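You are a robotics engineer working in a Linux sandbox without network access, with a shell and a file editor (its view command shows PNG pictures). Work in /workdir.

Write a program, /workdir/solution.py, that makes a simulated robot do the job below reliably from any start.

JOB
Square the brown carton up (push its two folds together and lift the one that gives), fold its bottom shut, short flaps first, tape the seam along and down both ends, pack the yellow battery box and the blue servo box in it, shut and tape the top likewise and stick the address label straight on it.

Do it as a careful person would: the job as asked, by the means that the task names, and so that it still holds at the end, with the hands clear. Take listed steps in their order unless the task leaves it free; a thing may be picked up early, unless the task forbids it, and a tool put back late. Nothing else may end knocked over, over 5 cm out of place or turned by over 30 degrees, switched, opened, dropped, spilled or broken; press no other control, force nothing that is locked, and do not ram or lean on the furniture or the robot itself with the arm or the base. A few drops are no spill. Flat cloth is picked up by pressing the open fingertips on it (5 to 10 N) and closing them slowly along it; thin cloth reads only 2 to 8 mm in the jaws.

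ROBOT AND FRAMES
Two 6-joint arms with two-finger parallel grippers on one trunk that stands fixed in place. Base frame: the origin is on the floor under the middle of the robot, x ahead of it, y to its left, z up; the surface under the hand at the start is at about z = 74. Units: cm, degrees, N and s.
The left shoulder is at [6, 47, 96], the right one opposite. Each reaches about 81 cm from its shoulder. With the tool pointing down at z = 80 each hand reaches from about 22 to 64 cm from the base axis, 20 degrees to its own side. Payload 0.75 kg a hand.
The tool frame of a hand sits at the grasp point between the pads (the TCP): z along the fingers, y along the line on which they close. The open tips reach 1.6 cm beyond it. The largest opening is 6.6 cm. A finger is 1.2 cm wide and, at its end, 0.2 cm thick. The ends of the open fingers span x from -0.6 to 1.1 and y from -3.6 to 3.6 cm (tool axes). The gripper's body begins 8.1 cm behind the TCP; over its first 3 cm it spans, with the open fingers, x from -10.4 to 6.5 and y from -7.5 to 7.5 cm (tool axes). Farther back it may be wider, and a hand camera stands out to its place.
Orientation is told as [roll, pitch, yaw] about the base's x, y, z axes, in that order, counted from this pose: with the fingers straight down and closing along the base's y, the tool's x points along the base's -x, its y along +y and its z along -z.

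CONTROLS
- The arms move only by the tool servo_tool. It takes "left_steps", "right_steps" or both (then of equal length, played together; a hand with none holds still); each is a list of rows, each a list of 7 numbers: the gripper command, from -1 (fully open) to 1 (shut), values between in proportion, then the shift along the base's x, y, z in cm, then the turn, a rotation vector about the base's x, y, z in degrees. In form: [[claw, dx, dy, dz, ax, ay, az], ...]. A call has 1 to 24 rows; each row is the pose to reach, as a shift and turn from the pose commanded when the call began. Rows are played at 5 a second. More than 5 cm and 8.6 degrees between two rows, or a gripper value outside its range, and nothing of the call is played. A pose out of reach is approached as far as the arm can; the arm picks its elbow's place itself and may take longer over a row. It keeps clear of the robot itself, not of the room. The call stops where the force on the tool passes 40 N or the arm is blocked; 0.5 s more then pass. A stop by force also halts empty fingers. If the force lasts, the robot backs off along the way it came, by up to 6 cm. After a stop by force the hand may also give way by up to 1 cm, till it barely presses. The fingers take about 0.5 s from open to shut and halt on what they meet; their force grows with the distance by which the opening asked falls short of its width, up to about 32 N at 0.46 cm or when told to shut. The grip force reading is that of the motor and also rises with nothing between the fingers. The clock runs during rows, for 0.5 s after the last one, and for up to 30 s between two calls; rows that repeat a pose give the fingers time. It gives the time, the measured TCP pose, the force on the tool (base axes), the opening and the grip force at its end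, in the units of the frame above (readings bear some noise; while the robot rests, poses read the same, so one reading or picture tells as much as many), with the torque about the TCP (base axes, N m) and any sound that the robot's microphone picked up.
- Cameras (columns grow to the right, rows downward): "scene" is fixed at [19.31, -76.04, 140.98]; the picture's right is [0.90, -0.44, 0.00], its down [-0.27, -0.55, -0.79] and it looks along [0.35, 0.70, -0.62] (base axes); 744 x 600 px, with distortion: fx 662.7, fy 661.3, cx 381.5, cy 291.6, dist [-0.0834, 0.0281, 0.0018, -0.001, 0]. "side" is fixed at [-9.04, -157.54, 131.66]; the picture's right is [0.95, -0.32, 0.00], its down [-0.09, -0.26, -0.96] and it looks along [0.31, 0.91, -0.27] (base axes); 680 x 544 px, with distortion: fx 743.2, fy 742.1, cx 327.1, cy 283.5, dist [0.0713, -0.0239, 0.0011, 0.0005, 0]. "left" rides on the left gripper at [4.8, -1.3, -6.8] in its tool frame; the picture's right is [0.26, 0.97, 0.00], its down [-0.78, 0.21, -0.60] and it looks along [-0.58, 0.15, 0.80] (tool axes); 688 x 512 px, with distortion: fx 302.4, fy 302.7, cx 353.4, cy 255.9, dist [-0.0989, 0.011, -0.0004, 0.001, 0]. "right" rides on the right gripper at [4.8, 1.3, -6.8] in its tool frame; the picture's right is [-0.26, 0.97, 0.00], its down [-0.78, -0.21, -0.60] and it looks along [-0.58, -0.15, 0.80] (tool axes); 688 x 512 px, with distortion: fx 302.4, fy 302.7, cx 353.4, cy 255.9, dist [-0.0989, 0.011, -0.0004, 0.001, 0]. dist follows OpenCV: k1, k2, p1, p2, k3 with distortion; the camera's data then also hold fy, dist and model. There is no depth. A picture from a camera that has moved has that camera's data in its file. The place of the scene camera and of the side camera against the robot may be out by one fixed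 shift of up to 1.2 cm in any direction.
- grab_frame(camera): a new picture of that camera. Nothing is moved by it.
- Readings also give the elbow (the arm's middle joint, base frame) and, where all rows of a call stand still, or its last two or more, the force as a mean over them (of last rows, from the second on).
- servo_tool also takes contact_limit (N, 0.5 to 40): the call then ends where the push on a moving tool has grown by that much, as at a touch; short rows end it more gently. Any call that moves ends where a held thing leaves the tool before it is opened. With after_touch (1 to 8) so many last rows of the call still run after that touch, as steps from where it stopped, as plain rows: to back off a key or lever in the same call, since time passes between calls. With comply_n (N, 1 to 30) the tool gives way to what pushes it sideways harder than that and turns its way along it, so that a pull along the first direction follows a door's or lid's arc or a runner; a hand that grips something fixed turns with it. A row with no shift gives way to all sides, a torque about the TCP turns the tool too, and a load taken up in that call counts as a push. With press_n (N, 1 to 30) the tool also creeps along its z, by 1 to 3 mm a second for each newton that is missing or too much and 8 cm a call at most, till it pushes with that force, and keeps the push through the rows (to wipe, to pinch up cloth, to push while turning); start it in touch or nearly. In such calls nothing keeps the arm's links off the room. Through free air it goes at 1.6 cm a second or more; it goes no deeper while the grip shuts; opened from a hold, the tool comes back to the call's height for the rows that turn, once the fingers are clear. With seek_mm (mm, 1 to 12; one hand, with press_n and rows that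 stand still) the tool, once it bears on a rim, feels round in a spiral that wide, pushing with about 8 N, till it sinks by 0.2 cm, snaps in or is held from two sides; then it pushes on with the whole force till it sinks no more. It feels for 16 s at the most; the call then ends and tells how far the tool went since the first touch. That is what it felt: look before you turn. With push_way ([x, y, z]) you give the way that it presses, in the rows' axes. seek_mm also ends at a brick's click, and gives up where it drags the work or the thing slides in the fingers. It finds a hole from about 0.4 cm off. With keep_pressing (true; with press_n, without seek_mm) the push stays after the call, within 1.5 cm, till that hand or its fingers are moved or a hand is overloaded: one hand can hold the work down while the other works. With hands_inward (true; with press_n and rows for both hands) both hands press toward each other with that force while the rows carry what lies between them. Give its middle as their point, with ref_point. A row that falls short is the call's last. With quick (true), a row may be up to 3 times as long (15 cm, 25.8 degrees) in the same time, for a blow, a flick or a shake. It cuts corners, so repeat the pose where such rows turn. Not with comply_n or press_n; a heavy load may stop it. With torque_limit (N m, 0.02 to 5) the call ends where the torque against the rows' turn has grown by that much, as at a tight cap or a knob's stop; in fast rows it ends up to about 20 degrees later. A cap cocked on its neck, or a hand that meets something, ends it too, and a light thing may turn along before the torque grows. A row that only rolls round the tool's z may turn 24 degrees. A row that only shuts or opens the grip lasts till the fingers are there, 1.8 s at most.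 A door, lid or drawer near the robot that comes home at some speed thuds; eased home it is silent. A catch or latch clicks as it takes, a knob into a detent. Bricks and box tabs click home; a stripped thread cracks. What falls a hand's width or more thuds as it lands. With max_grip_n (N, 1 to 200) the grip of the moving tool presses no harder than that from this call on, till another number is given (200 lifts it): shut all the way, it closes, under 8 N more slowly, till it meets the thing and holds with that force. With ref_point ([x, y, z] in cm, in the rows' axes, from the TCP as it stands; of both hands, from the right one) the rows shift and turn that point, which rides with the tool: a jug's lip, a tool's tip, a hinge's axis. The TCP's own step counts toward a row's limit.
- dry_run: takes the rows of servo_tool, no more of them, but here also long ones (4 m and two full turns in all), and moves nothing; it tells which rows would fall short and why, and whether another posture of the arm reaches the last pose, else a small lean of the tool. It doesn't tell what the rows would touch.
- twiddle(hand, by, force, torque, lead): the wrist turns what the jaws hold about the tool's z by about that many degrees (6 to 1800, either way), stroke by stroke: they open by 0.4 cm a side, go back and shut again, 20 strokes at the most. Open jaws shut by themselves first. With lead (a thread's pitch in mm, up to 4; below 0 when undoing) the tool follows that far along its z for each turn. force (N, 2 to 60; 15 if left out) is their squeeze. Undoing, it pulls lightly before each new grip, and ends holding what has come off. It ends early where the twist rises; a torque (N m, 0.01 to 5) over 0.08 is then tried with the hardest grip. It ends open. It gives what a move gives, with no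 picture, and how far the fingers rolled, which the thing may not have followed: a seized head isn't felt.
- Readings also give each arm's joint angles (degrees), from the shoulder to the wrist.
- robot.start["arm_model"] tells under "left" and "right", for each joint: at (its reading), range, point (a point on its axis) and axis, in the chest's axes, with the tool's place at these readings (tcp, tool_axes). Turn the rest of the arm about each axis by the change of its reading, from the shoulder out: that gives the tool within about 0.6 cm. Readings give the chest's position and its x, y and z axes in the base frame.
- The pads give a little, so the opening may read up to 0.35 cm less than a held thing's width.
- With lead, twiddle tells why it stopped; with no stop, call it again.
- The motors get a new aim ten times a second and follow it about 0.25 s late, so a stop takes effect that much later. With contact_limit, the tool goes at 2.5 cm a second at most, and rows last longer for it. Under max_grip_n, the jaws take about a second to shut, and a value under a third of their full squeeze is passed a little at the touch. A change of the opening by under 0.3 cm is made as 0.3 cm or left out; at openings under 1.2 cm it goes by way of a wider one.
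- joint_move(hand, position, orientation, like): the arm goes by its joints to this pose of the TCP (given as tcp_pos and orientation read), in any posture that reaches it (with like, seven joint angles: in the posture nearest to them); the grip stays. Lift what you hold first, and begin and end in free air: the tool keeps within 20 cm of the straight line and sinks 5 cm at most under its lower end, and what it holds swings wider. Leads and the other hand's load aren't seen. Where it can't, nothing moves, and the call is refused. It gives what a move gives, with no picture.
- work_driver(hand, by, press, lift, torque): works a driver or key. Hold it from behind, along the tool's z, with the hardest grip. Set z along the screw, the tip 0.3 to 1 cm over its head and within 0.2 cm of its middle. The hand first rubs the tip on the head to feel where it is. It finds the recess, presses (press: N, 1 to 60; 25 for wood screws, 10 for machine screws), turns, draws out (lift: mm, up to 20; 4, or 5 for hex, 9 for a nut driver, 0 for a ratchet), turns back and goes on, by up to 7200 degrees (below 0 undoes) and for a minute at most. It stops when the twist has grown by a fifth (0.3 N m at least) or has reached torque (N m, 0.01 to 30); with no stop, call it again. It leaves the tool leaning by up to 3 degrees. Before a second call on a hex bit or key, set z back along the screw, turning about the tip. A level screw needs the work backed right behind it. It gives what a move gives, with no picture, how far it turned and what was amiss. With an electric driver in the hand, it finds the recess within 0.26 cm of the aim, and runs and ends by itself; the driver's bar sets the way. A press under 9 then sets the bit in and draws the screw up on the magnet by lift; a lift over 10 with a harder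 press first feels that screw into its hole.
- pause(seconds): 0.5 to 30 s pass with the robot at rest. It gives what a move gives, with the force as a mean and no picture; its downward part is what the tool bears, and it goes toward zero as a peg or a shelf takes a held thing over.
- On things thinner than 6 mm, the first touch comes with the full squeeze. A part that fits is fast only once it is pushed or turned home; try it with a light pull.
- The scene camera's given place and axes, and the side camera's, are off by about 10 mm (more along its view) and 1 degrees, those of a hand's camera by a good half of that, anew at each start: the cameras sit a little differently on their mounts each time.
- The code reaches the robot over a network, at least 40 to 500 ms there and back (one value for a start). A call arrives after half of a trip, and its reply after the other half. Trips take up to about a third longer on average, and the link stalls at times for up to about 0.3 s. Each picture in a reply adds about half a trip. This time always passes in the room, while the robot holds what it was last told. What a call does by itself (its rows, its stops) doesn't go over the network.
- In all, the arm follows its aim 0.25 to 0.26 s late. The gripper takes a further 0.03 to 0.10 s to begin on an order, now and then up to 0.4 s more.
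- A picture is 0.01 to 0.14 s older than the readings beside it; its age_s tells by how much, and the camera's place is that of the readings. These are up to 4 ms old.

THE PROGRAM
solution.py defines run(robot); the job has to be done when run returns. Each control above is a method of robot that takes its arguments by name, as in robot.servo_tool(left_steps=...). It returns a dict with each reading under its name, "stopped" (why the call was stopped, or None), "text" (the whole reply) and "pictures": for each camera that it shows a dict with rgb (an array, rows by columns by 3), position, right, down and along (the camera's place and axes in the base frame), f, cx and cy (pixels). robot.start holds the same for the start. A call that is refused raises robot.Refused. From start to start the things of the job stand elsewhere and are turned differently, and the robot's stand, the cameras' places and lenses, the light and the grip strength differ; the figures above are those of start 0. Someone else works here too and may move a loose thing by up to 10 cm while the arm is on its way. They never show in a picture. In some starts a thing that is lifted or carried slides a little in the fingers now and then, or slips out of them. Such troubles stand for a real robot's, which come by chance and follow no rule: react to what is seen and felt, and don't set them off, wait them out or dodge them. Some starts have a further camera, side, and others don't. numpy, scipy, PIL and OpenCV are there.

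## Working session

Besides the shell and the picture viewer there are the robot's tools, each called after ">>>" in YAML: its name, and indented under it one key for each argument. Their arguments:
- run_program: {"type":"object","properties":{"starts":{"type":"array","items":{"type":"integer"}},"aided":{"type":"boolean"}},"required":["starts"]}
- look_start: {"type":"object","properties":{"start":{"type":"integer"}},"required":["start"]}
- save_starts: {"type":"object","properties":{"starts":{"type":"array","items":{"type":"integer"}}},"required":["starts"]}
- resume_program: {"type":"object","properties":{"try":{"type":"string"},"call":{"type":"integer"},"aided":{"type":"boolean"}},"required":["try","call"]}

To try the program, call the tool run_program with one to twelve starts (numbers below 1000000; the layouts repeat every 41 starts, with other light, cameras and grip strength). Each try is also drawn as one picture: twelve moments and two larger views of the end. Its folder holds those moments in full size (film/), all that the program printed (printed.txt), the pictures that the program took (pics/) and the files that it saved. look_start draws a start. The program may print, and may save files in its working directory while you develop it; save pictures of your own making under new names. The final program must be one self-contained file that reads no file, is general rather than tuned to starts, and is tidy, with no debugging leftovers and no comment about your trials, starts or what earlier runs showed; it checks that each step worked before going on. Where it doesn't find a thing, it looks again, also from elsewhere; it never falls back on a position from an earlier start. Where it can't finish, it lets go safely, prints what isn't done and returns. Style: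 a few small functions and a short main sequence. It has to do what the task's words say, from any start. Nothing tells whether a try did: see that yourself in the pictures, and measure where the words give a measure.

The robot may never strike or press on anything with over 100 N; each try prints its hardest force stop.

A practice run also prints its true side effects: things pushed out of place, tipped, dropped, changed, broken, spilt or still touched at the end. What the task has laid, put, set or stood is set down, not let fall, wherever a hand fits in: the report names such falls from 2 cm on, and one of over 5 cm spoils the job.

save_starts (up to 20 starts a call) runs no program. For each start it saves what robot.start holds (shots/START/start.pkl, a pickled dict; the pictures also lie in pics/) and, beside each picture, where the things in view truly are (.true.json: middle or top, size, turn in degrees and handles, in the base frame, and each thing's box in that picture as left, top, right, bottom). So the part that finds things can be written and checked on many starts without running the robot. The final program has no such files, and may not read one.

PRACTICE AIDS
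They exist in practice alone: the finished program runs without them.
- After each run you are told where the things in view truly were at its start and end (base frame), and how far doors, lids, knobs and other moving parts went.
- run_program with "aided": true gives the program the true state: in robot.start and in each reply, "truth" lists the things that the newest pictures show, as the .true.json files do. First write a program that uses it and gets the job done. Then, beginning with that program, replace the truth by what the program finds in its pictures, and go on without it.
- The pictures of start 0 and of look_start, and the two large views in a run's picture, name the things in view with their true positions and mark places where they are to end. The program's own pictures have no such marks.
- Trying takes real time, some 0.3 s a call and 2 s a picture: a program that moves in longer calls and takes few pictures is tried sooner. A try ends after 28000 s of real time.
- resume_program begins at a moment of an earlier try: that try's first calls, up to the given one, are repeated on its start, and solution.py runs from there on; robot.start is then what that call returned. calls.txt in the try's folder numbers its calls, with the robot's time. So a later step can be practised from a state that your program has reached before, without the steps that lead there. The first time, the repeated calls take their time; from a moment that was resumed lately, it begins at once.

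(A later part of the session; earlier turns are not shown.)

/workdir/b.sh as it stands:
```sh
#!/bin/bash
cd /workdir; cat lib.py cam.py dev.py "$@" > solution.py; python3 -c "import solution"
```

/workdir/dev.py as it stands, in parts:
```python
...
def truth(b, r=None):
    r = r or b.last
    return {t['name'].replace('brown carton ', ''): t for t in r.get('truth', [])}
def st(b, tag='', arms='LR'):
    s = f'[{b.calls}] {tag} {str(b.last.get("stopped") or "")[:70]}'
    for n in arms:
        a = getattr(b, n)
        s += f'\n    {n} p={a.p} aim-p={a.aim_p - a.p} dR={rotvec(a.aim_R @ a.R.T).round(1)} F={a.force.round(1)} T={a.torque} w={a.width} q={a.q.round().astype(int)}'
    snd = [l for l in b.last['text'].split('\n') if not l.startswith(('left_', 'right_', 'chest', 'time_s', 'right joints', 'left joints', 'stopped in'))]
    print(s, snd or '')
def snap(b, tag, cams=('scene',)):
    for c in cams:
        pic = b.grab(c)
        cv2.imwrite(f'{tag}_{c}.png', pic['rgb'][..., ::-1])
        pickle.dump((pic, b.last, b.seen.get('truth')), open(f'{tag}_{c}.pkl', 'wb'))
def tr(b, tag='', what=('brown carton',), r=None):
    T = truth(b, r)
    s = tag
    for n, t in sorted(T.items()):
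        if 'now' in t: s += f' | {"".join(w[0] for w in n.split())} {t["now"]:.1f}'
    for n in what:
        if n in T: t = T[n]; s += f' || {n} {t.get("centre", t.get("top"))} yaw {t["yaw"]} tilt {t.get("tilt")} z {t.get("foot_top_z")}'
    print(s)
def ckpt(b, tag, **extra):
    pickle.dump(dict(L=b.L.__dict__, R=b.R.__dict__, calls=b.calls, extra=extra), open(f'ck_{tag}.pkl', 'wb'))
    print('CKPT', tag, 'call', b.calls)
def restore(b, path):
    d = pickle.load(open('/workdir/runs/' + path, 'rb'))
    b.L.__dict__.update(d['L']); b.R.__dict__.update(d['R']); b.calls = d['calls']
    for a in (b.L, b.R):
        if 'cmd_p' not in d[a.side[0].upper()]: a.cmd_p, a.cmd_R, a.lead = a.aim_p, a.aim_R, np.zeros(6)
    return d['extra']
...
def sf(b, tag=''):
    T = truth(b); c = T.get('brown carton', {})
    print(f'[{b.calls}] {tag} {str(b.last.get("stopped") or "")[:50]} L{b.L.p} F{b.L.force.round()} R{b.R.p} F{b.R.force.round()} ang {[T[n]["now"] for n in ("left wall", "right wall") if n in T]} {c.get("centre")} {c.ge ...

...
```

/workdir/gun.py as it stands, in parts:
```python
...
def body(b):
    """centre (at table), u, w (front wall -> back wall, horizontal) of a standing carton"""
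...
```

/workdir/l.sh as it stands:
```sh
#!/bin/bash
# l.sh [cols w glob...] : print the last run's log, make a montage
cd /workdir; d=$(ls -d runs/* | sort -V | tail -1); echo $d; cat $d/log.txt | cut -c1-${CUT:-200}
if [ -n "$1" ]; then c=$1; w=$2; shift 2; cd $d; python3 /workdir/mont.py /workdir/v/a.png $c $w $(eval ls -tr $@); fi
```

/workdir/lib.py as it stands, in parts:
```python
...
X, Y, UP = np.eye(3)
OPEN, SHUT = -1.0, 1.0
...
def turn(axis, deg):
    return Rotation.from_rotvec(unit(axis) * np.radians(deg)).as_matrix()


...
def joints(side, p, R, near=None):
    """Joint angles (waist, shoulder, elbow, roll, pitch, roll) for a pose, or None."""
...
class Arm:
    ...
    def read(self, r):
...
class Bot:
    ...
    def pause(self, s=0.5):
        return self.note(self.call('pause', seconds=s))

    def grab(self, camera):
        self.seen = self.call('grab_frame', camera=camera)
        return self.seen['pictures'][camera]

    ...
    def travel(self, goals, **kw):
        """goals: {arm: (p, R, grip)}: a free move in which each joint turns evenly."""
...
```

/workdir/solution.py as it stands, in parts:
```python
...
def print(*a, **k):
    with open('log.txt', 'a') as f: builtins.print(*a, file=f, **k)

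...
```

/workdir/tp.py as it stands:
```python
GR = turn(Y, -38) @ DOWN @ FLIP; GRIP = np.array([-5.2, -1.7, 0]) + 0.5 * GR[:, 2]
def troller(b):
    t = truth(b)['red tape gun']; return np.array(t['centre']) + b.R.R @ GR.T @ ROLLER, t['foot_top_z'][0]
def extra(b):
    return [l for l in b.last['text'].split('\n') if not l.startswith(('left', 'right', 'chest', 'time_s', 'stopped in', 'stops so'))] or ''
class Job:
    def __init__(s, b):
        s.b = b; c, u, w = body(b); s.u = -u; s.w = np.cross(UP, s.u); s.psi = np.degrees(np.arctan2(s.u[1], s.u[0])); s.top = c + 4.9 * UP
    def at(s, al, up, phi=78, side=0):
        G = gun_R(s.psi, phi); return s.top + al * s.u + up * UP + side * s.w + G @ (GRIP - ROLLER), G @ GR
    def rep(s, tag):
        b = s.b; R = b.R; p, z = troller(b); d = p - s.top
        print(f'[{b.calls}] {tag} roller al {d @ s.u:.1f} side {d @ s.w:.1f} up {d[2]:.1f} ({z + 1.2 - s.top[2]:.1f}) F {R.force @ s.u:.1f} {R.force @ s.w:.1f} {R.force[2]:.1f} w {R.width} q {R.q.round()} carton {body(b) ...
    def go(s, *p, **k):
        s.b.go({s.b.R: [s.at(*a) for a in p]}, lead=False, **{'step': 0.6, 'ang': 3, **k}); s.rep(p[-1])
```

```bash
cd /workdir; cat lay.py; python3 lay.py; cat off.py; cat mont.py crop.py; cat k2.py
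```

```text
import json,numpy as np
def things(s):
    d={}
    for c in ('scene','side','left','right'):
        try:
            for t in json.load(open(f'/workdir/shots/{s}/pics/000_{c}.true.json'))['things']: d[t['name']]=t
        except FileNotFoundError: pass
    return d
if __name__=='__main__':
  for s in range(41):
    d=things(s)
    if 'brown carton' not in d: print(s,'no carton'); continue
    c=np.array(d['brown carton']['centre'][:2]); a=np.radians(d['brown carton']['yaw']); u=np.array([np.cos(a),np.sin(a)]); h=np.array([-u[1],u[0]])
    f=lambda n:'%5.0f,%4.0f'%((np.array(d[n]['centre'][:2])-c)@u,(np.array(d[n]['centre'][:2])-c)@h) if n in d else '     -    '
    print('%2d c=%4.0f,%4.0f yaw %4.0f'%(s,*c,d['brown carton']['yaw']),'gun',f('red tape gun'),'yel',f('yellow battery box'),'blu',f('blue servo box'),'lab',f('address label'), 'gunxy',d.get('red tape gun',{}).get('centre',[0,0])[:2])
 0 c=  38, -13 yaw  -77 gun      -     yel   -20,  10 blu   -18,  -4 lab   -16,  20 gunxy [0, 0]
 1 c=  44,   3 yaw  -99 gun    30,  12 yel   -18,  -2 blu   -22, -14 lab   -22,  11 gunxy [51.0, -29.2]
 2 c=  41,  -9 yaw  -98 gun      -     yel   -26,  -5 blu   -18, -15 lab   -25,  12 gunxy [0, 0]
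 3 c=  43,  -8 yaw  -84 gun      -     yel   -25,  -1 blu   -25, -10 lab   -21,  16 gunxy [0, 0]
 4 c=  44,  -9 yaw -113 gun      -     yel   -19, -13 blu    -9, -20 lab   -24,   1 gunxy [0, 0]
 5 c=  43, -22 yaw  -83 gun    30,   1 yel   -25,   5 blu   -17,  -7 lab   -20,  14 gunxy [48.1, -51.9]
 6 c=  46,  -5 yaw -105 gun    31,  10 yel   -20,  -8 blu   -19, -18 lab   -24,   1 gunxy [47.6, -37.6]
 7 c=  37, -10 yaw  -95 gun      -     yel   -22,   7 blu   -19,  -5 lab   -18,  19 gunxy [0, 0]
 8 c=  51,  -6 yaw  -93 gun      -     yel    -8, -19 blu   -21, -18 lab   -20,   4 gunxy [0, 0]
 9 c=  46, -13 yaw -117 gun    29,  14 yel   -16, -14 blu   -13, -21 lab   -24,  -1 gunxy [45.8, -45.6]
10 c=  43, -15 yaw -101 gun      -     yel   -22,  -8 blu   -14, -16 lab   -25,   5 gunxy [0, 0]
11 c=  37, -12 yaw  -93 gun      -     yel   -21,  10 blu   -17,  -2 lab   -22,  25 gunxy [0, 0]
12 c=  40, -10 yaw  -77 gun      -     yel   -17,   7 blu   -18,  -4 lab   -19,  20 gunxy [0, 0]
13 c=  37,   2 yaw  -90 gun      -     yel   -21,   2 blu   -20,  -7 lab   -17,  15 gunxy [0, 0]
14 c=  45,  -6 yaw -118 gun      -     yel   -22,  -8 blu    -8, -18 lab   -28,   3 gunxy [0, 0]
15 c=  44, -10 yaw  -68 gun      -     yel   -14,  14 blu   -25,   4 lab   -14,  27 gunxy [0, 0]
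16 no carton
17 c=  40, -15 yaw  -91 gun    31,   5 yel   -25,   4 blu   -22,  -7 lab   -20,  17 gunxy [44.8, -46.2]
18 c=  41,  -5 yaw  -74 gun      -     yel   -21,   2 blu   -27,   4 lab   -16,  20 gunxy [0, 0]
19 c=  46, -12 yaw -102 gun    31,   6 yel   -19,  -2 blu   -16, -12 lab   -25,  12 gunxy [45.2, -44.3]
20 c=  41, -11 yaw  -86 gun      -     yel   -20,   1 blu   -20,  -8 lab   -19,  14 gunxy [0, 0]
21 c=  41,  -6 yaw  -52 gun      -     yel   -16,  17 blu   -22,   6 lab   -10,  26 gunxy [0, 0]
22 c=  31, -10 yaw  -81 gun      -     yel   -20,  10 blu   -20,   2 lab   -18,  23 gunxy [0, 0]
23 c=  47, -21 yaw  -91 gun      -     yel   -18,  -2 blu   -17, -13 lab   -23,   7 gunxy [0, 0]
24 c=  49,  -4 yaw -136 gun      -     yel   -10, -21 blu    -3, -29 lab   -19,  -8 gunxy [0, 0]
25 c=  34, -13 yaw  -53 gun      -     yel   -11,  17 blu   -18,   7 lab    -6,  25 gunxy [0, 0]
26 c=  48,  -4 yaw  -90 gun      -     yel   -23,  -9 blu   -15,  -9 lab   -22,  15 gunxy [0, 0]
27 c=  43, -14 yaw  -90 gun      -     yel   -18,   1 blu   -18, -11 lab   -22,  15 gunxy [0, 0]
28 c=  41, -12 yaw  -74 gun      -     yel   -18,   7 blu   -20,  -4 lab   -14,  23 gunxy [0, 0]
29 c=  47, -12 yaw -117 gun    30,  15 yel   -15, -11 blu    -9, -20 lab   -25,   6 gunxy [47.0, -45.4]
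30 c=  37,   3 yaw  -75 gun      -     yel   -18,  13 blu   -16,   5 lab   -11,  24 gunxy [0, 0]
31 c=  50,  -3 yaw  -90 gun    35,  -2 yel   -12, -14 blu   -21, -14 lab   -19,   6 gunxy [47.7, -37.3]
32 c=  43, -14 yaw  -90 gun      -     yel   -18,   4 blu   -24,  -9 lab   -22,  15 gunxy [0, 0]
33 c=  43, -14 yaw  -86 gun      -     yel   -22,   6 blu   -15, -11 lab   -21,  22 gunxy [0, 0]
34 c=  28,  -4 yaw  -86 gun      -     yel   -18,  12 blu     2,  21 lab   -22,  25 gunxy [0, 0]
35 c=  47, -16 yaw  -87 gun      -     yel   -16,  -9 blu   -26, -12 lab   -22,   8 gunxy [0, 0]
36 c=  43, -14 yaw  -78 gun      -     yel   -21,  12 blu   -19,   2 lab   -18,  24 gunxy [0, 0]
37 c=  41, -15 yaw  -89 gun    30,   3 yel   -19,   3 blu   -16,  -9 lab   -23,  19 gunxy [44.9, -44.7]
38 c=  39,   1 yaw -100 gun      -     yel   -16,   8 blu    -1,  20 lab   -20,  16 gunxy [0, 0]
39 c=  41, -11 yaw  -80 gun      -     yel   -20,   7 blu   -22,  -6 lab   -14,  19 gunxy [0, 0]
40 c=  45,  -6 yaw  -70 gun      -     yel   -22,   4 blu   -24,  -4 lab   -18,  15 gunxy [0, 0]
import os,json,glob,pickle,sys
exec(open('/workdir/lib.py').read()+open('/workdir/cam.py').read()+open('/workdir/dev.py').read()); print=builtins.print
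def load(f):
    if f.endswith('.pkl'): return View(pickle.load(open(f,'rb'))[0])
    d=json.load(open(f[:-4]+'.json')); d['rgb']=cv2.imread(f)[...,::-1].copy(); return View(d)
def ortho(v,o,ax,ay,xr,yr,ppc=30,grid=True):
    xs=np.arange(xr[0],xr[1],1/ppc); ys=np.arange(yr[1],yr[0],-1/ppc)
    P=np.array(o)+xs[None,:,None]*np.array(ax)+ys[:,None,None]*np.array(ay)
    im=v.sample(P)[...,::-1].copy()
    if grid:
        g=im.copy()
        for x in range(int(np.ceil(xr[0])),int(xr[1])+1):
            u=int((x-xr[0])*ppc); cv2.line(g,(u,0),(u,im.shape[0]),(255,255,0) if x%5 else (0,255,0),1)
            if x%5==0: cv2.putText(im,str(x),(u+2,12),0,.45,(0,255,0),1)
        for y in range(int(np.ceil(yr[0])),int(yr[1])+1):
            u=int((yr[1]-y)*ppc); cv2.line(g,(0,u),(im.shape[1],u),(255,255,0) if y%5 else (0,255,0),1)
            if y%5==0: cv2.putText(im,str(y),(2,u-2),0,.45,(0,255,0),1)
        im=cv2.addWeighted(im,.75,g,.25,0)
    return im
import sys,cv2,numpy as np
def mont(files,out,cols=3,w=600,labels=None):
    ims=[]
    for i,f in enumerate(files):
        im=cv2.imread(f) if isinstance(f,str) else f
        h=int(w*0.8)
        s=min(w/im.shape[1],h/im.shape[0])
        im=cv2.resize(im,None,fx=s,fy=s,interpolation=cv2.INTER_AREA)
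        c=np.zeros((h,w,3),np.uint8); c[:im.shape[0],:im.shape[1]]=im
        lab=labels[i] if labels else (f[-28:] if isinstance(f,str) else str(i))
        cv2.putText(c,lab,(4,14),0,0.45,(0,0,0),3);cv2.putText(c,lab,(4,14),0,0.45,(0,255,255),1)
        ims.append(c)
    while len(ims)%cols: ims.append(ims[0]*0)
    cv2.imwrite(out,np.vstack([np.hstack(ims[i:i+cols]) for i in range(0,len(ims),cols)]))
if __name__=='__main__':
    mont(sys.argv[4:],sys.argv[1],int(sys.argv[2]),int(sys.argv[3]))
import sys, cv2, numpy as np, glob, os
# crop.py cols scale x0 y0 x1 y1 glob : montage of crops from the last run
d = sorted(glob.glob('/workdir/runs/*'))[-1]
cols, sc, x0, y0, x1, y1 = int(sys.argv[1]), float(sys.argv[2]), *map(int, sys.argv[3:7])
fs = sorted(sum([glob.glob(d + '/' + g) for g in sys.argv[7:]], []), key=os.path.getmtime)
ims = []
for f in fs:
    im = cv2.resize(cv2.imread(f)[y0:y1, x0:x1], None, fx=sc, fy=sc, interpolation=cv2.INTER_CUBIC)
    cv2.putText(im, os.path.basename(f)[:-4], (2, 12), 0, 0.45, (0, 255, 255), 1); ims.append(im)
while len(ims) % cols: ims.append(ims[0] * 0)
cv2.imwrite('/workdir/v/b.png', np.vstack([np.hstack(ims[i:i + cols]) for i in range(0, len(ims), cols)]))
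exec(open('lib.py').read()); exec(open('gun.py').read())
np.set_printoptions(precision=1, suppress=True, linewidth=200)
def path(c, psi, ztop, pivot, flip, pe, branch=0):
    GR = turn(Y, -pivot) @ DOWN @ (FLIP if flip else np.eye(3)); GRIP = np.array([-4.9, -1.7, 0]) + 0.5 * GR[:, 2]
    s = turn(UP, psi) @ X; top = np.array([*c, ztop])
    pts = [(14, -6, 78), (11.5, -6, 78), (11.5, 1, 78), (5, 1, 70), (0, 1, 60), (-5, 1, (60 + pe) / 2), (-11.5, 1, pe), (-11.5, -6, pe), (-14, -6, pe)]
    qs = []; q = None
    for a, b_ in zip(pts, pts[1:]):
        for t in np.linspace(0, 1, 6):
            al, up, phi = np.array(a) * (1 - t) + t * np.array(b_)
            G = gun_R(psi, phi); p = top + al * s + up * UP + G @ (GRIP - ROLLER)
            qq = joints('right', p, G @ GR, q)
            if qq is None: return None
            if q is None and branch: qq = (qq + [0, 0, 0, 180, -2 * qq[4], 180] + 180) % 360 - 180
            if q is not None: qq = q + (qq - q + 180) % 360 - 180
            q = qq; qs.append(q)
    return np.array(qs)
if __name__ == '__main__':
  for flip, pivot in ((0, 32), (1, 43), (0, 0), (1, 0)):
    for psi in (-40, -20, 0, 20):
        for zt in (90.5, 83.8):
            qs = path((38, -11), psi, zt, pivot, flip, 30)
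            print(flip, pivot, psi, zt, None if qs is None else ' '.join(f'[{a:4.0f} {b:4.0f}]' for a, b in zip(qs.min(0), qs.max(0))))
```

View /workdir/start0/pics/000_scene.png

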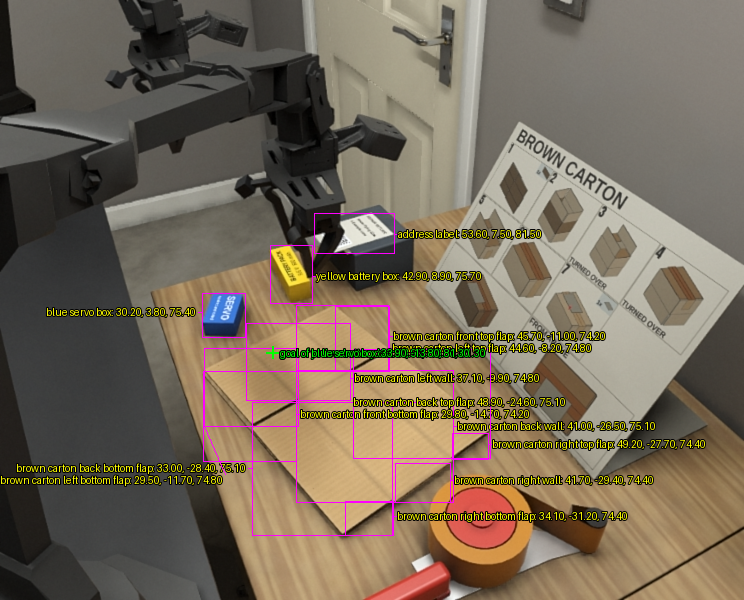

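```bash
cd /workdir
cat > k3.py <<'E'
exec(open('lib.py').read()); exec(open('gun.py').read())
np.set_printoptions(precision=0, suppress=True, linewidth=200)
def pose(c,u,w,sg,e,roll,up0,half=7.35):
    # sg=+1: hand on +w side
    z=-sg*w; x=turn(w,roll)@(up0*UP); R=np.column_stack([x,np.cross(z,x),z])
    R=turn(np.cross(UP,z),e)@R
    return c+sg*w*half-R@[0.25,0,1.6],R
for c0,psi in (((37,-11),-13),((37,-11),0),((38,-20),-20),((38,0),-20),((36,-20),-30)):
  u=turn(UP,psi)@X; w=np.cross(UP,u)
  for side,sg in (('left',1),('right',-1)):
    for up0 in (1,-1):
      for d in (1,-1):
        qs=[];q=None
        pts=[(85.6,40,0),(95,0,0),(95,0,180*d),(90,45,180*d),(79.3,45,180*d)]
        try:
          for a,b in zip(pts,pts[1:]):
            for t in np.linspace(0,1,12):
                z,e,r=np.array(a)*(1-t)+t*np.array(b)
                qq=joints(side,*pose(np.array([*c0,z]),u,w,sg,e,r,up0),q)
                if q is not None: qq=q+(qq-q+180)%360-180
                q=qq;qs.append(q)
          qs=np.array(qs);print(c0,psi,side,up0,d,' '.join(f'[{a:4.0f} {b:4.0f}]' for a, b in zip(qs.min(0), qs.max(0))))
        except TypeError: print(c0,psi,side,up0,d,'none')
E
python3 k3.py
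```

```text
(37, -11) -13 left 1 1 [  38   45] [  37   48] [  73   87] [  49  107] [  45   71] [  47  277]
(37, -11) -13 left 1 -1 [  38   45] [  37   48] [  73   87] [  49  107] [  45   71] [-132   82]
(37, -11) -13 left -1 1 [  38   45] [  37   48] [  74   87] [  49  107] [  45   71] [-132   96]
(37, -11) -13 left -1 -1 [  38   45] [  37   48] [  74   87] [  49  107] [  45   71] [-313  -97]
(37, -11) -13 right 1 1 [  18   29] [   3   21] [ 130  141] [  69  119] [  32   79] [  18  257]
(37, -11) -13 right 1 -1 [  17   29] [   3   21] [ 130  141] [  69  119] [  32   79] [-161   46]
(37, -11) -13 right -1 1 [  17   28] [   3   22] [ 130  141] [  70  119] [  32   79] [-161   75]
(37, -11) -13 right -1 -1 [  18   28] [   3   22] [ 130  141] [  70  119] [  32   79] [-342 -132]
(37, -11) 0 left 1 1 [  43   49] [  29   42] [  86  103] [  50  125] [  30   63] [  34  285]
(37, -11) 0 left 1 -1 [  43   49] [  29   42] [  86  102] [  50  125] [  30   63] [-146   82]
(37, -11) 0 left -1 1 [  43   49] [  29   42] [  87  102] [  51  125] [  30   63] [-146  104]
(37, -11) 0 left -1 -1 [  43   49] [  29   42] [  87  103] [  51  125] [  30   63] [-326  -97]
(37, -11) 0 right 1 1 [  13   24] [   9   26] [ 120  128] [  61  101] [  41   84] [  28  252]
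(37, -11) 0 right 1 -1 [  13   24] [   9   26] [ 120  128] [  61  101] [  41   84] [-151   52]
(37, -11) 0 right -1 1 [  13   23] [  10   26] [ 121  128] [  61  101] [  41   84] [-151   70]
(37, -11) 0 right -1 -1 [  13   23] [  10   26] [ 121  128] [  61  101] [  41   84] [-332 -127]
(38, -20) -20 left 1 1 none
(38, -20) -20 left 1 -1 none
(38, -20) -20 left -1 1 none
(38, -20) -20 left -1 -1 none
(38, -20) -20 right 1 1 [  -1   14] [  -5   17] [ 139  149] [  68  109] [  36   84] [  16  250]
(38, -20) -20 right 1 -1 [  -1   14] [  -5   17] [ 139  148] [  68  109] [  36   84] [-163   41]
(38, -20) -20 right -1 1 [  -1   13] [  -4   18] [ 139  148] [  69  109] [  36   84] [-163   69]
(38, -20) -20 right -1 -1 [  -1   13] [  -4   18] [ 139  149] [  69  109] [  36   84] [-344 -137]
(38, 0) -20 left 1 1 [  25   33] [  31   42] [  85   92] [  51   94] [  54   86] [  48  259]
(38, 0) -20 left 1 -1 [  25   33] [  31   42] [  85   91] [  51   94] [  54   86] [-132   67]
(38, 0) -20 left -1 1 [  25   33] [  31   43] [  86   91] [  51   94] [  54   86] [-132   78]
(38, 0) -20 left -1 -1 [  25   33] [  31   43] [  86   92] [  51   94] [  54   86] [-312 -112]
(38, 0) -20 right 1 1 [  42   47] [  11   27] [ 116  133] [  62  150] [  16   67] [  13  283]
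(38, 0) -20 right 1 -1 [  41   47] [  11   27] [ 116  133] [  62  149] [  16   67] [-167   49]
(38, 0) -20 right -1 1 [  41   47] [  11   28] [ 117  133] [  64  149] [  16   67] [-167  100]
(38, 0) -20 right -1 -1 [  42   47] [  11   28] [ 117  133] [  64  150] [  16   67] [-347 -128]
(36, -20) -30 left 1 1 none
(36, -20) -30 left 1 -1 none
(36, -20) -30 left -1 1 none
(36, -20) -30 left -1 -1 none
(36, -20) -30 right 1 1 [   7   22] [ -14   13] [ 148  162] [  76  130] [  26   85] [   7  257]
(36, -20) -30 right 1 -1 [   7   22] [ -14   13] [ 148  161] [  76  130] [  26   85] [-172   32]
(36, -20) -30 right -1 1 [   7   21] [ -13   14] [ 149  161] [  77  130] [  26   85] [-172   75]
(36, -20) -30 right -1 -1 [   7   21] [ -13   14] [ 149  162] [  77  130] [  26   85] [-353 -146]
```

```bash
cd /workdir; cat > e.py <<'E'
def clamp(c, w, sg, e, roll, half):
    z = -sg * w; x = turn(w, roll) @ -UP; R = np.column_stack([x, np.cross(z, x), z])
    R = turn(np.cross(UP, z), e) @ R
    return c + sg * w * (half + 0.5 * np.sin(np.radians(e))) - R @ [0.25, 0, 1.6], R
def run(robot):
    b = Bot(robot); L, R = b.L, b.R
    restore(b, '060_start13/ck_a.pkl'); b.grab('side'); b.pause(); st(b); tr(b, 'start')
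    c, u, w = body(b); u = -u; w = -w; print(c, u, w)
    def both(z, e, roll, half):
        m = np.array([c[0], c[1], z]); return {L: clamp(m, w, 1, e, roll, half), R: clamp(m, w, -1, e, roll, half)}
    def go(*pts, **k):
        ps = [both(*p) for p in pts]; b.go({a: [p[a] for p in ps] for a in (L, R)}, **k); sf(b, pts[-1]); print('   w-force', L.force @ w, R.force @ w)
    b.go({a: [(a.aim_p + UP * max(0, 100 - a.aim_p[2]),)] for a in (L, R)})
    b.travel({a: (*p, OPEN) for a, p in both(98, 35, 0, 13).items()})
    go((85.6, 35, 0, 10), free=True); go((85.6, 35, 0, 7.6), step=1); go((85.6, 35, 0, 6.4), step=0.4)
    snap(b, 'a', ['side']); tr(b, 'sq')
    go((90, 30, 0, 6.4), (95, 0, 0, 6.4), step=1); snap(b, 'b', ['side'])
    go(*[(95, 0, r, 6.4) for r in (30, 60, 90)]); snap(b, 'c', ['side'])
    go(*[(95, 0, r, 6.4) for r in (120, 150, 180)]); snap(b, 'd', ['side'])
    go((93, 15, 180, 6.4), (90, 30, 180, 6.4), (85, 45, 180, 6.4), step=1); snap(b, 'e', ['side'])
    go((79.3, 45, 180, 6.4), step=0.7); go((79.3, 45, 180, 9.5), step=0.7); go((98, 45, 180, 13)); snap(b, 'f', ['side', 'scene']); tr(b, 'end'); ckpt(b, 'a')
E
./b.sh gun.py tp.py e.py
```

```text
(no output)
```

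>>> resume_program:
  try: "060_start13"
  call: 313
  aided: true

```text
start 13: the program ran to its end; ended at 672 s after 22 calls; force stops 1, the hardest at 46 N; side effects: none; picture: runs/066_start13/film.png
truly, at the start (base frame, cm): brown carton middle [37.1, 2.3, 74.2], turned -90.0 degrees; yellow battery box middle [39.3, 23.6, 75.7], turned -106.0 degrees; brown carton inside top [33.2, 2.3, 81.3], turned -90.0 degrees; blue servo box middle [30.3, 22.1, 75.4], turned 24.0 degrees; address label middle [51.9, 19.0, 81.5], turned -102.0 degrees; brown carton back bottom flap middle [29.0, -11.7, 75.1], turned to 0.0 degrees (shut 90.0, open 0.0); brown carton back wall middle [37.1, -11.7, 75.1], turned to 178.0 degrees (shut 90.0, open 0.0); brown carton right bottom flap middle [29.4, -14.7, 74.4], turned to -0.0 degrees (shut 90.0, open 0.0); brown carton front bottom flap middle [29.0, 2.3, 74.2], turned to 0.0 degrees (shut 90.0, open 0.0); brown carton left bottom flap middle [29.4, 5.3, 74.8], turned to 0.0 degrees (shut 90.0, open 0.0); brown carton right wall middle [37.2, -14.8, 74.4], turned to 2.0 degrees (shut 90.0, open 0.0); brown carton left wall middle [37.1, 5.3, 74.8], turned to 2.0 degrees (shut 90.0, open 0.0); brown carton back top flap middle [45.3, -11.7, 75.1], turned to 0.0 degrees (shut 90.0, open 0.0); brown carton right top flap middle [44.9, -14.7, 74.4], turned to -0.0 degrees (shut 90.0, open 0.0); brown carton front top flap middle [45.3, 2.3, 74.2], turned to 0.0 degrees (shut 90.0, open 0.0); brown carton left top flap middle [44.9, 5.3, 74.8], turned to 0.0 degrees (shut 90.0, open 0.0)
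truly, at the end (base frame, cm): brown carton middle [40.3, -3.7, 78.7], turned -14.0 degrees; yellow battery box middle [39.3, 23.6, 75.7], turned -106.0 degrees; blue servo box middle [30.3, 22.1, 75.4], turned 24.0 degrees; address label middle [51.9, 19.0, 81.5], turned -102.0 degrees; brown carton front top flap middle [40.3, -3.8, 86.9], turned to 1.5 degrees (shut 90.0, open 0.0); brown carton back top flap middle [37.3, -17.8, 86.9], turned to -1.0 degrees (shut 90.0, open 0.0); brown carton left top flap middle [29.4, -8.3, 86.4], turned to 8.0 degrees (shut 90.0, open 0.0); brown carton right top flap middle [48.6, -13.2, 86.5], turned to 0.8 degrees (shut 90.0, open 0.0); brown carton back wall middle [37.4, -17.8, 78.7], turned to 92.8 degrees (shut 90.0, open 0.0); brown carton left wall middle [28.9, -8.2, 78.7], turned to 87.2 degrees (shut 90.0, open 0.0); brown carton front bottom flap middle [39.4, -7.2, 74.2], turned to 90.1 degrees (shut 90.0, open 0.0); brown carton right wall middle [48.7, -13.3, 78.7], turned to 87.2 degrees (shut 90.0, open 0.0); brown carton left bottom flap middle [32.4, -9.0, 74.7], turned to 92.5 degrees (shut 90.0, open 0.0); brown carton back bottom flap middle [38.2, -14.3, 74.2], turned to 90.5 degrees (shut 90.0, open 0.0); brown carton right bottom flap middle [45.2, -12.5, 74.9], turned to 95.1 degrees (shut 90.0, open 0.0); label feeder middle [54.4, 18.5, 77.7], turned -102.0 degrees
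truly, parts that move: brown carton back bottom flap turns from 90 (shut) to 0 (open) degrees: 0 at the start, 0 to 90.6 on the way, 90.5 at the end; brown carton back wall turns from 90 (shut) to 0 (open) degrees: 178 at the start, 92.6 to 178 on the way, 92.8 at the end; brown carton right bottom flap turns from 90 (shut) to 0 (open) degrees: -0 at the start, -0 to 100 on the way, 95.1 at the end; brown carton front bottom flap turns from 90 (shut) to 0 (open) degrees: 0 at the start, 0 to 90.1 on the way, 90.1 at the end; brown carton left bottom flap turns from 90 (shut) to 0 (open) degrees: 0 at the start, 0 to 94.1 on the way, 92.5 at the end; brown carton right wall turns from 90 (shut) to 0 (open) degrees: 2 at the start, 2 to 87.4 on the way, 87.2 at the end; brown carton left wall turns from 90 (shut) to 0 (open) degrees: 2 at the start, 2 to 87.4 on the way, 87.2 at the end; brown carton back top flap turns from 90 (shut) to 0 (open) degrees: 0 at the start, -1.6 to 3 on the way, -1 at the end
```

```bash
cd /workdir; CUT=260 ./l.sh 4 400 '*_s*.png'
```

```text
runs/066_start13
[315]  
    L p=[38.67  3.67 98.7 ] aim-p=[-0.33 -0.04  0.19] dR=[ 0.2 -0.7 -0.5] F=[ 7.6 -5.4 -2.3] T=[-0.03 -0.05 -0.02] w=0.0 q=[36 24 92 72 57 76]
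    R p=[ 34.36 -49.43 102.79] aim-p=[-0.34  0.11 -0.2 ] dR=[0.2 0.6 0.2] F=[ 1.7 -0.9 -3.6] T=[ 0.02 -0.18 -0.02] w=4.68 q=[ -6 -30 128   2  56  -8] 
start | bbf 90.5 | bw 92.6 | fbf 90.1 | ftf 0.5 | lbf 94.1 | ltf 8.1 | lw 87.4 | rbf 97.3 | rtf 1.1 | rw 87.4 || brown carton [39.0, -3.9, 85.6] yaw 167.0 tilt 90 z [81.1, 90.2]
[ 37.1  -10.85  85.6 ] [ 0.98 -0.22 -0.  ] [ 0.22  0.98 -0.  ]
[319] (85.6, 35, 0, 10)  L[39.33  0.43 86.76] F[-6.  7.  3.] R[ 34.26 -22.11  86.94] F[ 2. -1.  3.] ang [87.4, 87.4] [39.0, -3.9, 85.6] 167.0 tilt 90
   w-force 5.150474447407619 -0.20832383737363003
[320] (85.6, 35, 0, 7.6)  L[39.44 -1.69 86.46] F[-6. 12.  2.] R[ 35.31 -19.99  86.58] F[-7. -8.  3.] ang [87.4, 87.4] [39.0, -3.9, 85.6] 167.0 tilt 89
   w-force 9.839976999350185 -9.361275415598014
[321] (85.6, 35, 0, 6.4)  L[40.5  -1.62 85.61] F[-5. 22.  1.] R[ 35.95 -19.46  86.25] F[ -8. -19.   5.] ang [87.4, 87.4] [39.2, -3.1, 85.6] 166.0 tilt 83
   w-force 20.788059516645212 -20.570870835128023
sq | bbf 90.5 | btf -1.6 | bw 92.6 | fbf 90.1 | ftf 0.5 | lbf 94.1 | ltf 8.1 | lw 87.4 | rbf 97.1 | rtf 1.1 | rw 87.4 || brown carton [39.2, -3.1, 85.6] yaw 166.0 tilt 83 z [81.0, 90.1]
[323] (95, 0, 0, 6.4)  L[41.81 -0.84 93.8 ] F[ 8. 21. -1.] R[ 36.32 -19.48  95.23] F[ -3. -21.   5.] ang [87.4, 87.4] [39.1, -3.9, 89.6] 167.0 tilt 80
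   w-force 22.60978498814653 -21.444057983268557
[325] (95, 0, 90, 6.4)  L[42.94 -0.89 95.45] F[ 4. 28.  7.] R[ 37.04 -20.13  93.87] F[ -8. -30.  -6.] ang [87.2, 87.2] [37.7, -3.2, 94.1] 64.0 tilt 88
   w-force 28.3719336814597 -30.51722596420091
[327] (95, 0, 180, 6.4)  L[42.4  -0.68 94.59] F[ 6. 23. -0.] R[ 36.02 -19.54  94.04] F[ -9. -22.   1.] ang [87.2, 87.2] [40.2, -3.2, 95.8] -13.0 tilt 83
   w-force 24.028160051115925 -23.771079570952722
[329] (85, 45, 180, 6.4)  L[40.83 -1.51 85.29] F[-4. 19.  3.] R[ 35.79 -19.55  85.58] F[ -8. -16.   3.] ang [87.2, 87.2] [40.3, -3.6, 78.7] -14.0 tilt 89
   w-force 17.94687696863464 -17.884823059629728
STOP 331 stopped in row 7 (right hand): the force on the tool passed its limit at 46 N (the readings are from after the stop); the commanded pose is now the me []
[331] (79.3, 45, 180, 6.4) stopped in row 7 (right hand): the force on the to L[41.47 -1.68 85.02] F[-4.  4.  3.] R[ 36.89 -20.17  83.84] F[ 1. -2.  2.] ang [87.2, 87.2] [40.3, -3.7, 78.7] -14.0 tilt 90
   w-force 2.6372911327087207 -1.675455543132599
[332] (79.3, 45, 180, 9.5)  L[39.29  0.31 80.28] F[ 1. -1.  2.] R[ 34.27 -21.71  80.09] F[2. 2. 3.] ang [87.2, 87.2] [40.3, -3.7, 78.7] -14.0 tilt 90
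   w-force -1.0992406738012819 2.1763192372436673
[333] (98, 45, 180, 13)  L[40.4   3.25 98.75] F[-2. -0. -5.] R[ 33.96 -24.95  99.12] F[ 1.  1. -5.] ang [87.2, 87.2] [40.3, -3.7, 78.7] -14.0 tilt 90
   w-force -0.6249715121208902 1.1524297386626343
end | bbf 90.5 | btf -1.0 | bw 92.8 | fbf 90.1 | ftf 1.5 | lbf 92.5 | ltf 8.0 | lw 87.2 | rbf 95.1 | rtf 0.8 | rw 87.2 || brown carton [40.3, -3.7, 78.7] yaw -14.0 tilt 90 z [74.2, 83.3]
CKPT a call 335
```

View /workdir/v/a.png

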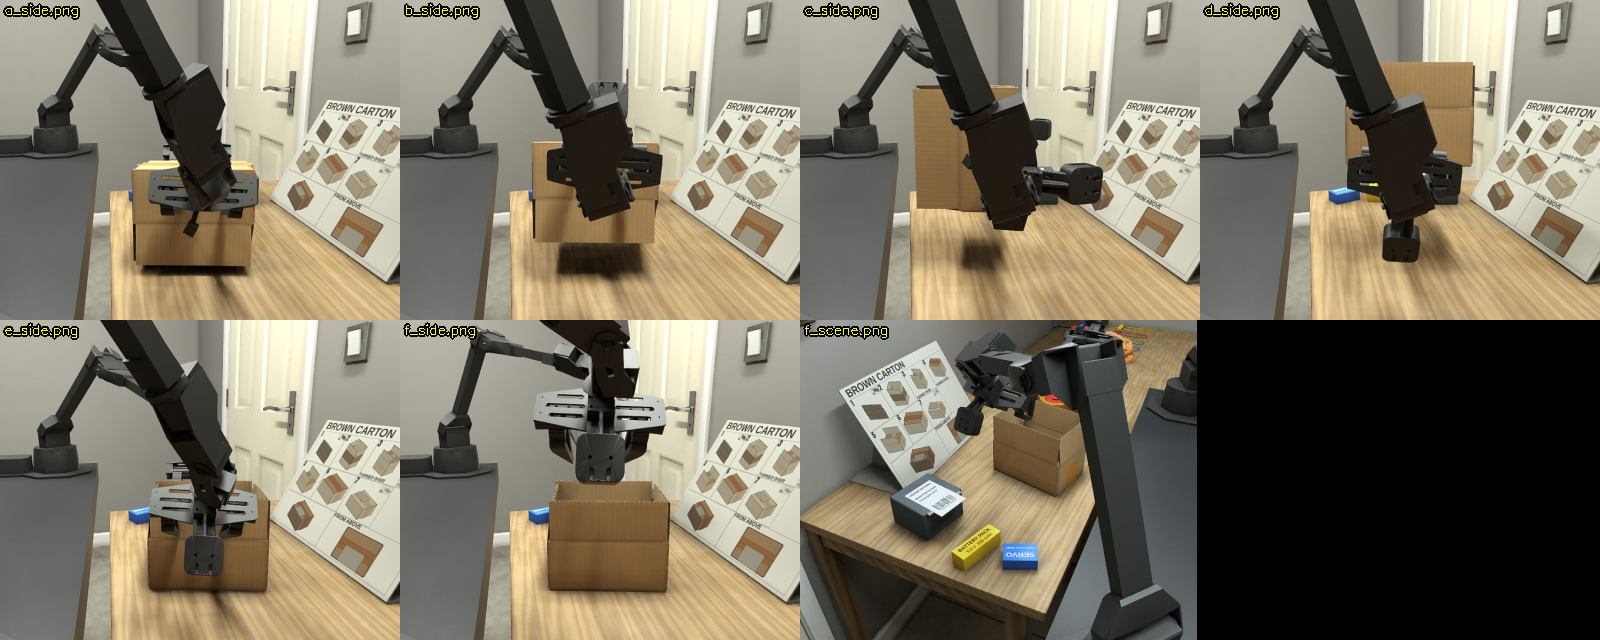

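```bash
cd /workdir
python3 - <<'E'
s=open('e.py').read()
i=s.index("    go((85.6, 35, 0, 10), free=True)")
s=s[:i]+'''    go((85.6, 35, 0, 10), free=True); go((85.6, 35, 0, 8), step=1); go((85.6, 35, 0, 7.5), step=0.4)
    for p in ((87, 35, 0), (89, 35, 0), (92, 35, 0), (92, 25, 0), (92, 15, 0), (92, 0, 0), (95, 0, 0), (95, 0, 45), (95, 0, 90), (95, 0, 135), (95, 0, 180), (95, 15, 180), (95, 30, 180), (95, 45, 180), (85, 45, 180)):
        go((*p, 7.5), step=1)
'''
open('e.py','w').write(s)
E
./b.sh gun.py tp.py e.py
```

```text
(no output)
```

>>> resume_program:
  try: "060_start13"
  call: 313
  aided: true

```text
start 13: the program ran to its end; ended at 673 s after 23 calls; force stops 1, the hardest at 42 N; side effects: parcel back bottom is still touched; picture: runs/067_start13/film.png
truly, at the start (base frame, cm): brown carton middle [37.1, 2.3, 74.2], turned -90.0 degrees; yellow battery box middle [39.3, 23.6, 75.7], turned -106.0 degrees; brown carton inside top [33.2, 2.3, 81.3], turned -90.0 degrees; blue servo box middle [30.3, 22.1, 75.4], turned 24.0 degrees; address label middle [51.9, 19.0, 81.5], turned -102.0 degrees; brown carton back bottom flap middle [29.0, -11.7, 75.1], turned to 0.0 degrees (shut 90.0, open 0.0); brown carton back wall middle [37.1, -11.7, 75.1], turned to 178.0 degrees (shut 90.0, open 0.0); brown carton right bottom flap middle [29.4, -14.7, 74.4], turned to -0.0 degrees (shut 90.0, open 0.0); brown carton front bottom flap middle [29.0, 2.3, 74.2], turned to 0.0 degrees (shut 90.0, open 0.0); brown carton left bottom flap middle [29.4, 5.3, 74.8], turned to 0.0 degrees (shut 90.0, open 0.0); brown carton right wall middle [37.2, -14.8, 74.4], turned to 2.0 degrees (shut 90.0, open 0.0); brown carton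 left wall middle [37.1, 5.3, 74.8], turned to 2.0 degrees (shut 90.0, open 0.0); brown carton back top flap middle [45.3, -11.7, 75.1], turned to 0.0 degrees (shut 90.0, open 0.0); brown carton right top flap middle [44.9, -14.7, 74.4], turned to -0.0 degrees (shut 90.0, open 0.0); brown carton front top flap middle [45.3, 2.3, 74.2], turned to 0.0 degrees (shut 90.0, open 0.0); brown carton left top flap middle [44.9, 5.3, 74.8], turned to 0.0 degrees (shut 90.0, open 0.0)
truly, at the end (base frame, cm): brown carton middle [38.4, -4.4, 85.6], turned 167.0 degrees; yellow battery box middle [39.3, 23.6, 75.7], turned -106.0 degrees; brown carton inside top [36.8, -11.4, 89.6], turned 167.0 degrees; blue servo box middle [30.3, 22.1, 75.4], turned 24.0 degrees; address label middle [51.9, 19.0, 81.5], turned -102.0 degrees; brown carton back bottom flap middle [35.4, -14.8, 90.2], turned to 90.5 degrees (shut 90.0, open 0.0); brown carton back wall middle [34.7, -18.3, 85.6], turned to 92.6 degrees (shut 90.0, open 0.0); brown carton front top flap middle [38.4, -4.4, 77.5], turned to 0.0 degrees (shut 90.0, open 0.0); brown carton front bottom flap middle [37.6, -7.9, 90.2], turned to 90.1 degrees (shut 90.0, open 0.0); brown carton left bottom flap middle [43.0, -12.7, 89.6], turned to 93.9 degrees (shut 90.0, open 0.0); brown carton right bottom flap middle [30.0, -10.1, 89.4], turned to 96.6 degrees (shut 90.0, open 0.0); brown carton left wall middle [46.5, -13.6, 85.6], turned to 87.4 degrees (shut 90.0, open 0.0); brown carton right wall middle [26.6, -9.2, 85.6], turned to 87.4 degrees (shut 90.0, open 0.0); brown carton back top flap middle [34.6, -18.7, 77.5], turned to -7.1 degrees (shut 90.0, open 0.0); brown carton right top flap middle [26.6, -9.1, 77.9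], turned to 1.1 degrees (shut 90.0, open 0.0); brown carton left top flap middle [46.0, -13.4, 77.9], turned to 8.1 degrees (shut 90.0, open 0.0)
truly, parts that move: brown carton back bottom flap turns from 90 (shut) to 0 (open) degrees: 0 at the start, 0 to 90.5 on the way, 90.5 at the end; brown carton back wall turns from 90 (shut) to 0 (open) degrees: 178 at the start, 92.6 to 178 on the way, 92.6 at the end; brown carton right bottom flap turns from 90 (shut) to 0 (open) degrees: -0 at the start, -0 to 97.3 on the way, 96.6 at the end; brown carton front bottom flap turns from 90 (shut) to 0 (open) degrees: 0 at the start, 0 to 90.1 on the way, 90.1 at the end; brown carton left bottom flap turns from 90 (shut) to 0 (open) degrees: 0 at the start, 0 to 94.1 on the way, 93.9 at the end; brown carton right wall turns from 90 (shut) to 0 (open) degrees: 2 at the start, 2 to 87.4 on the way, 87.4 at the end; brown carton left wall turns from 90 (shut) to 0 (open) degrees: 2 at the start, 2 to 87.4 on the way, 87.4 at the end; brown carton back top flap turns from 90 (shut) to 0 (open) degrees: 0 at the start, -7.1 to 0 on the way, -7.1 at the end
```

```bash
cd /workdir; CUT=260 ./l.sh | grep -v w-force | tail -19
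```

```text
[319] (85.6, 35, 0, 10)  L[39.23  0.6  86.64] F[-6.  7.  3.] R[ 34.29 -22.21  86.98] F[ 2. -0.  3.] ang [87.4, 87.4] [39.0, -3.9, 85.6] 167.0 tilt 90
[320] (85.6, 35, 0, 8)  L[39.32 -1.64 86.7 ] F[-7.  9.  2.] R[ 35.12 -20.04  86.68] F[-6. -6.  3.] ang [87.4, 87.4] [39.0, -4.0, 85.6] 167.0 tilt 90
[321] (85.6, 35, 0, 7.5)  L[39.76 -1.69 86.44] F[-7. 14.  2.] R[ 35.43 -19.9   86.45] F[ -6. -10.   3.] ang [87.4, 87.4] [39.0, -3.8, 85.6] 167.0 tilt 89
[322] (87, 35, 0, 7.5)  L[39.8  -1.65 87.  ] F[ 2.  6. -5.] R[ 35.61 -19.71  87.98] F[-2. -7. -6.] ang [87.4, 87.4] [39.0, -3.7, 85.6] 167.0 tilt 83
[323] (89, 35, 0, 7.5)  L[39.91 -1.65 88.97] F[ 0.  8. -6.] R[ 35.64 -19.66  89.96] F[-2. -8. -5.] ang [87.4, 87.4] [39.0, -3.9, 85.6] 167.0 tilt 84
[324] (92, 35, 0, 7.5)  L[39.88 -1.75 92.07] F[ 1.  7. -6.] R[ 35.64 -19.65  93.07] F[-2. -7. -5.] ang [87.4, 87.4] [38.6, -4.5, 85.6] 168.0 tilt 81
[325] (92, 25, 0, 7.5)  L[39.85 -1.7  92.45] F[3. 3. 2.] R[ 35.5  -19.85  92.58] F[ 0. -4.  4.] ang [87.4, 87.4] [38.5, -4.5, 85.6] 168.0 tilt 83
[326] (92, 15, 0, 7.5)  L[39.28 -2.08 92.38] F[ 0. -2.  2.] R[ 35.3  -19.65  92.47] F[1. 1. 4.] ang [87.4, 87.4] [38.3, -4.7, 85.6] 168.0 tilt 90
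[327] (92, 0, 0, 7.5)  L[39.35 -2.08 92.13] F[-8.  6.  3.] R[ 35.52 -19.53  92.24] F[-5. -1.  5.] ang [87.4, 87.4] [38.1, -5.1, 85.6] 168.0 tilt 90
[328] (95, 0, 0, 7.5)  L[39.5  -2.13 94.64] F[ 8. -7. -5.] R[ 35.53 -19.61  95.3 ] F[ 6.  2. -6.] ang [87.4, 87.4] [38.1, -5.1, 85.6] 168.0 tilt 90
[329] (95, 0, 45, 7.5)  L[39.78 -2.25 94.4 ] F[-2.  2. -0.] R[ 35.88 -19.58  95.04] F[-3. -2.  1.] ang [87.4, 87.4] [38.1, -5.1, 85.6] 168.0 tilt 90
[330] (95, 0, 90, 7.5)  L[39.81 -2.31 94.19] F[-5.  4.  1.] R[ 35.8  -19.56  94.73] F[-5. -0. -1.] ang [87.4, 87.4] [38.1, -5.1, 85.6] 168.0 tilt 90
[331] (95, 0, 135, 7.5)  L[39.58 -2.2  93.93] F[-0. -0.  1.] R[ 35.5  -19.52  94.54] F[-4. -1.  2.] ang [87.4, 87.4] [38.1, -5.1, 85.6] 168.0 tilt 90
[332] (95, 0, 180, 7.5)  L[39.04 -2.06 94.01] F[-4.  3. -0.] R[ 35.15 -19.38  94.58] F[-1. -1.  4.] ang [87.4, 87.4] [38.1, -5.1, 85.6] 168.0 tilt 90
[333] (95, 15, 180, 7.5)  L[39.43 -2.21 94.67] F[-1.  0. -4.] R[ 35.54 -19.58  95.32] F[-1. -1. -5.] ang [87.4, 87.4] [38.1, -5.1, 85.6] 168.0 tilt 90
[334] (95, 30, 180, 7.5)  L[39.45 -2.14 95.06] F[-0.  0. -5.] R[ 35.46 -19.62  95.67] F[-1. -1. -4.] ang [87.4, 87.4] [38.1, -5.1, 85.6] 168.0 tilt 90
[335] (95, 45, 180, 7.5)  L[39.32 -2.31 96.  ] F[-9.  9. -2.] R[ 35.41 -19.46  96.  ] F[ 0. -0. -4.] ang [87.4, 87.4] [38.1, -5.1, 85.6] 168.0 tilt 90
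STOP 336 stopped in row 10 (right hand): the force on the tool passed its limit at 42 N (the readings are from after the stop); the commanded pose is now the m []
[336] (85, 45, 180, 7.5) stopped in row 10 (right hand): the force on the t L[38.85 -1.66 86.01] F[-4.  3. -2.] R[ 36.53 -18.39  91.66] F[-1. -1.  4.] ang [87.4, 87.4] [38.4, -4.4, 85.6] 167.0 tilt 90
```

```bash
cd /workdir; python3 - <<'E'
s=open('e.py').read()
i=s.index("    b.travel({a: (*p, OPEN)")
s=s[:i]+'''    b.travel({a: (*p, OPEN) for a, p in both(98, 35, 0, 13).items()})
    def watch(tag):
        o = []
        for k in range(4):
            T = truth(b); o.append((b.last['time_s'], T['brown carton']['centre'][2], T['back wall']['centre'][2], round(L.p[2], 1), round(R.p[2], 1))); b.pause(0.5)
        print(tag, o)
    for e, half, g in ((0, 7.0, OPEN), (0, 6.2, OPEN), (0, 7.0, SHUT), (35, 7.0, SHUT)):
        c, u, w = body(b); u = -u; w = -w
        b.go({a: [(None, None, g)] for a in (L, R)})
        go((84, e, 0, 10), free=True); go((84, e, 0, half), step=0.6); go((88, e, 0, half), step=2); watch((e, half, g))
        go((84, e, 0, half + 0.6), step=1); go((84, e, 0, 10), step=1)
'''
open('e.py','w').write(s)
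E
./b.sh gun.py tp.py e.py
```

```text
(no output)
```

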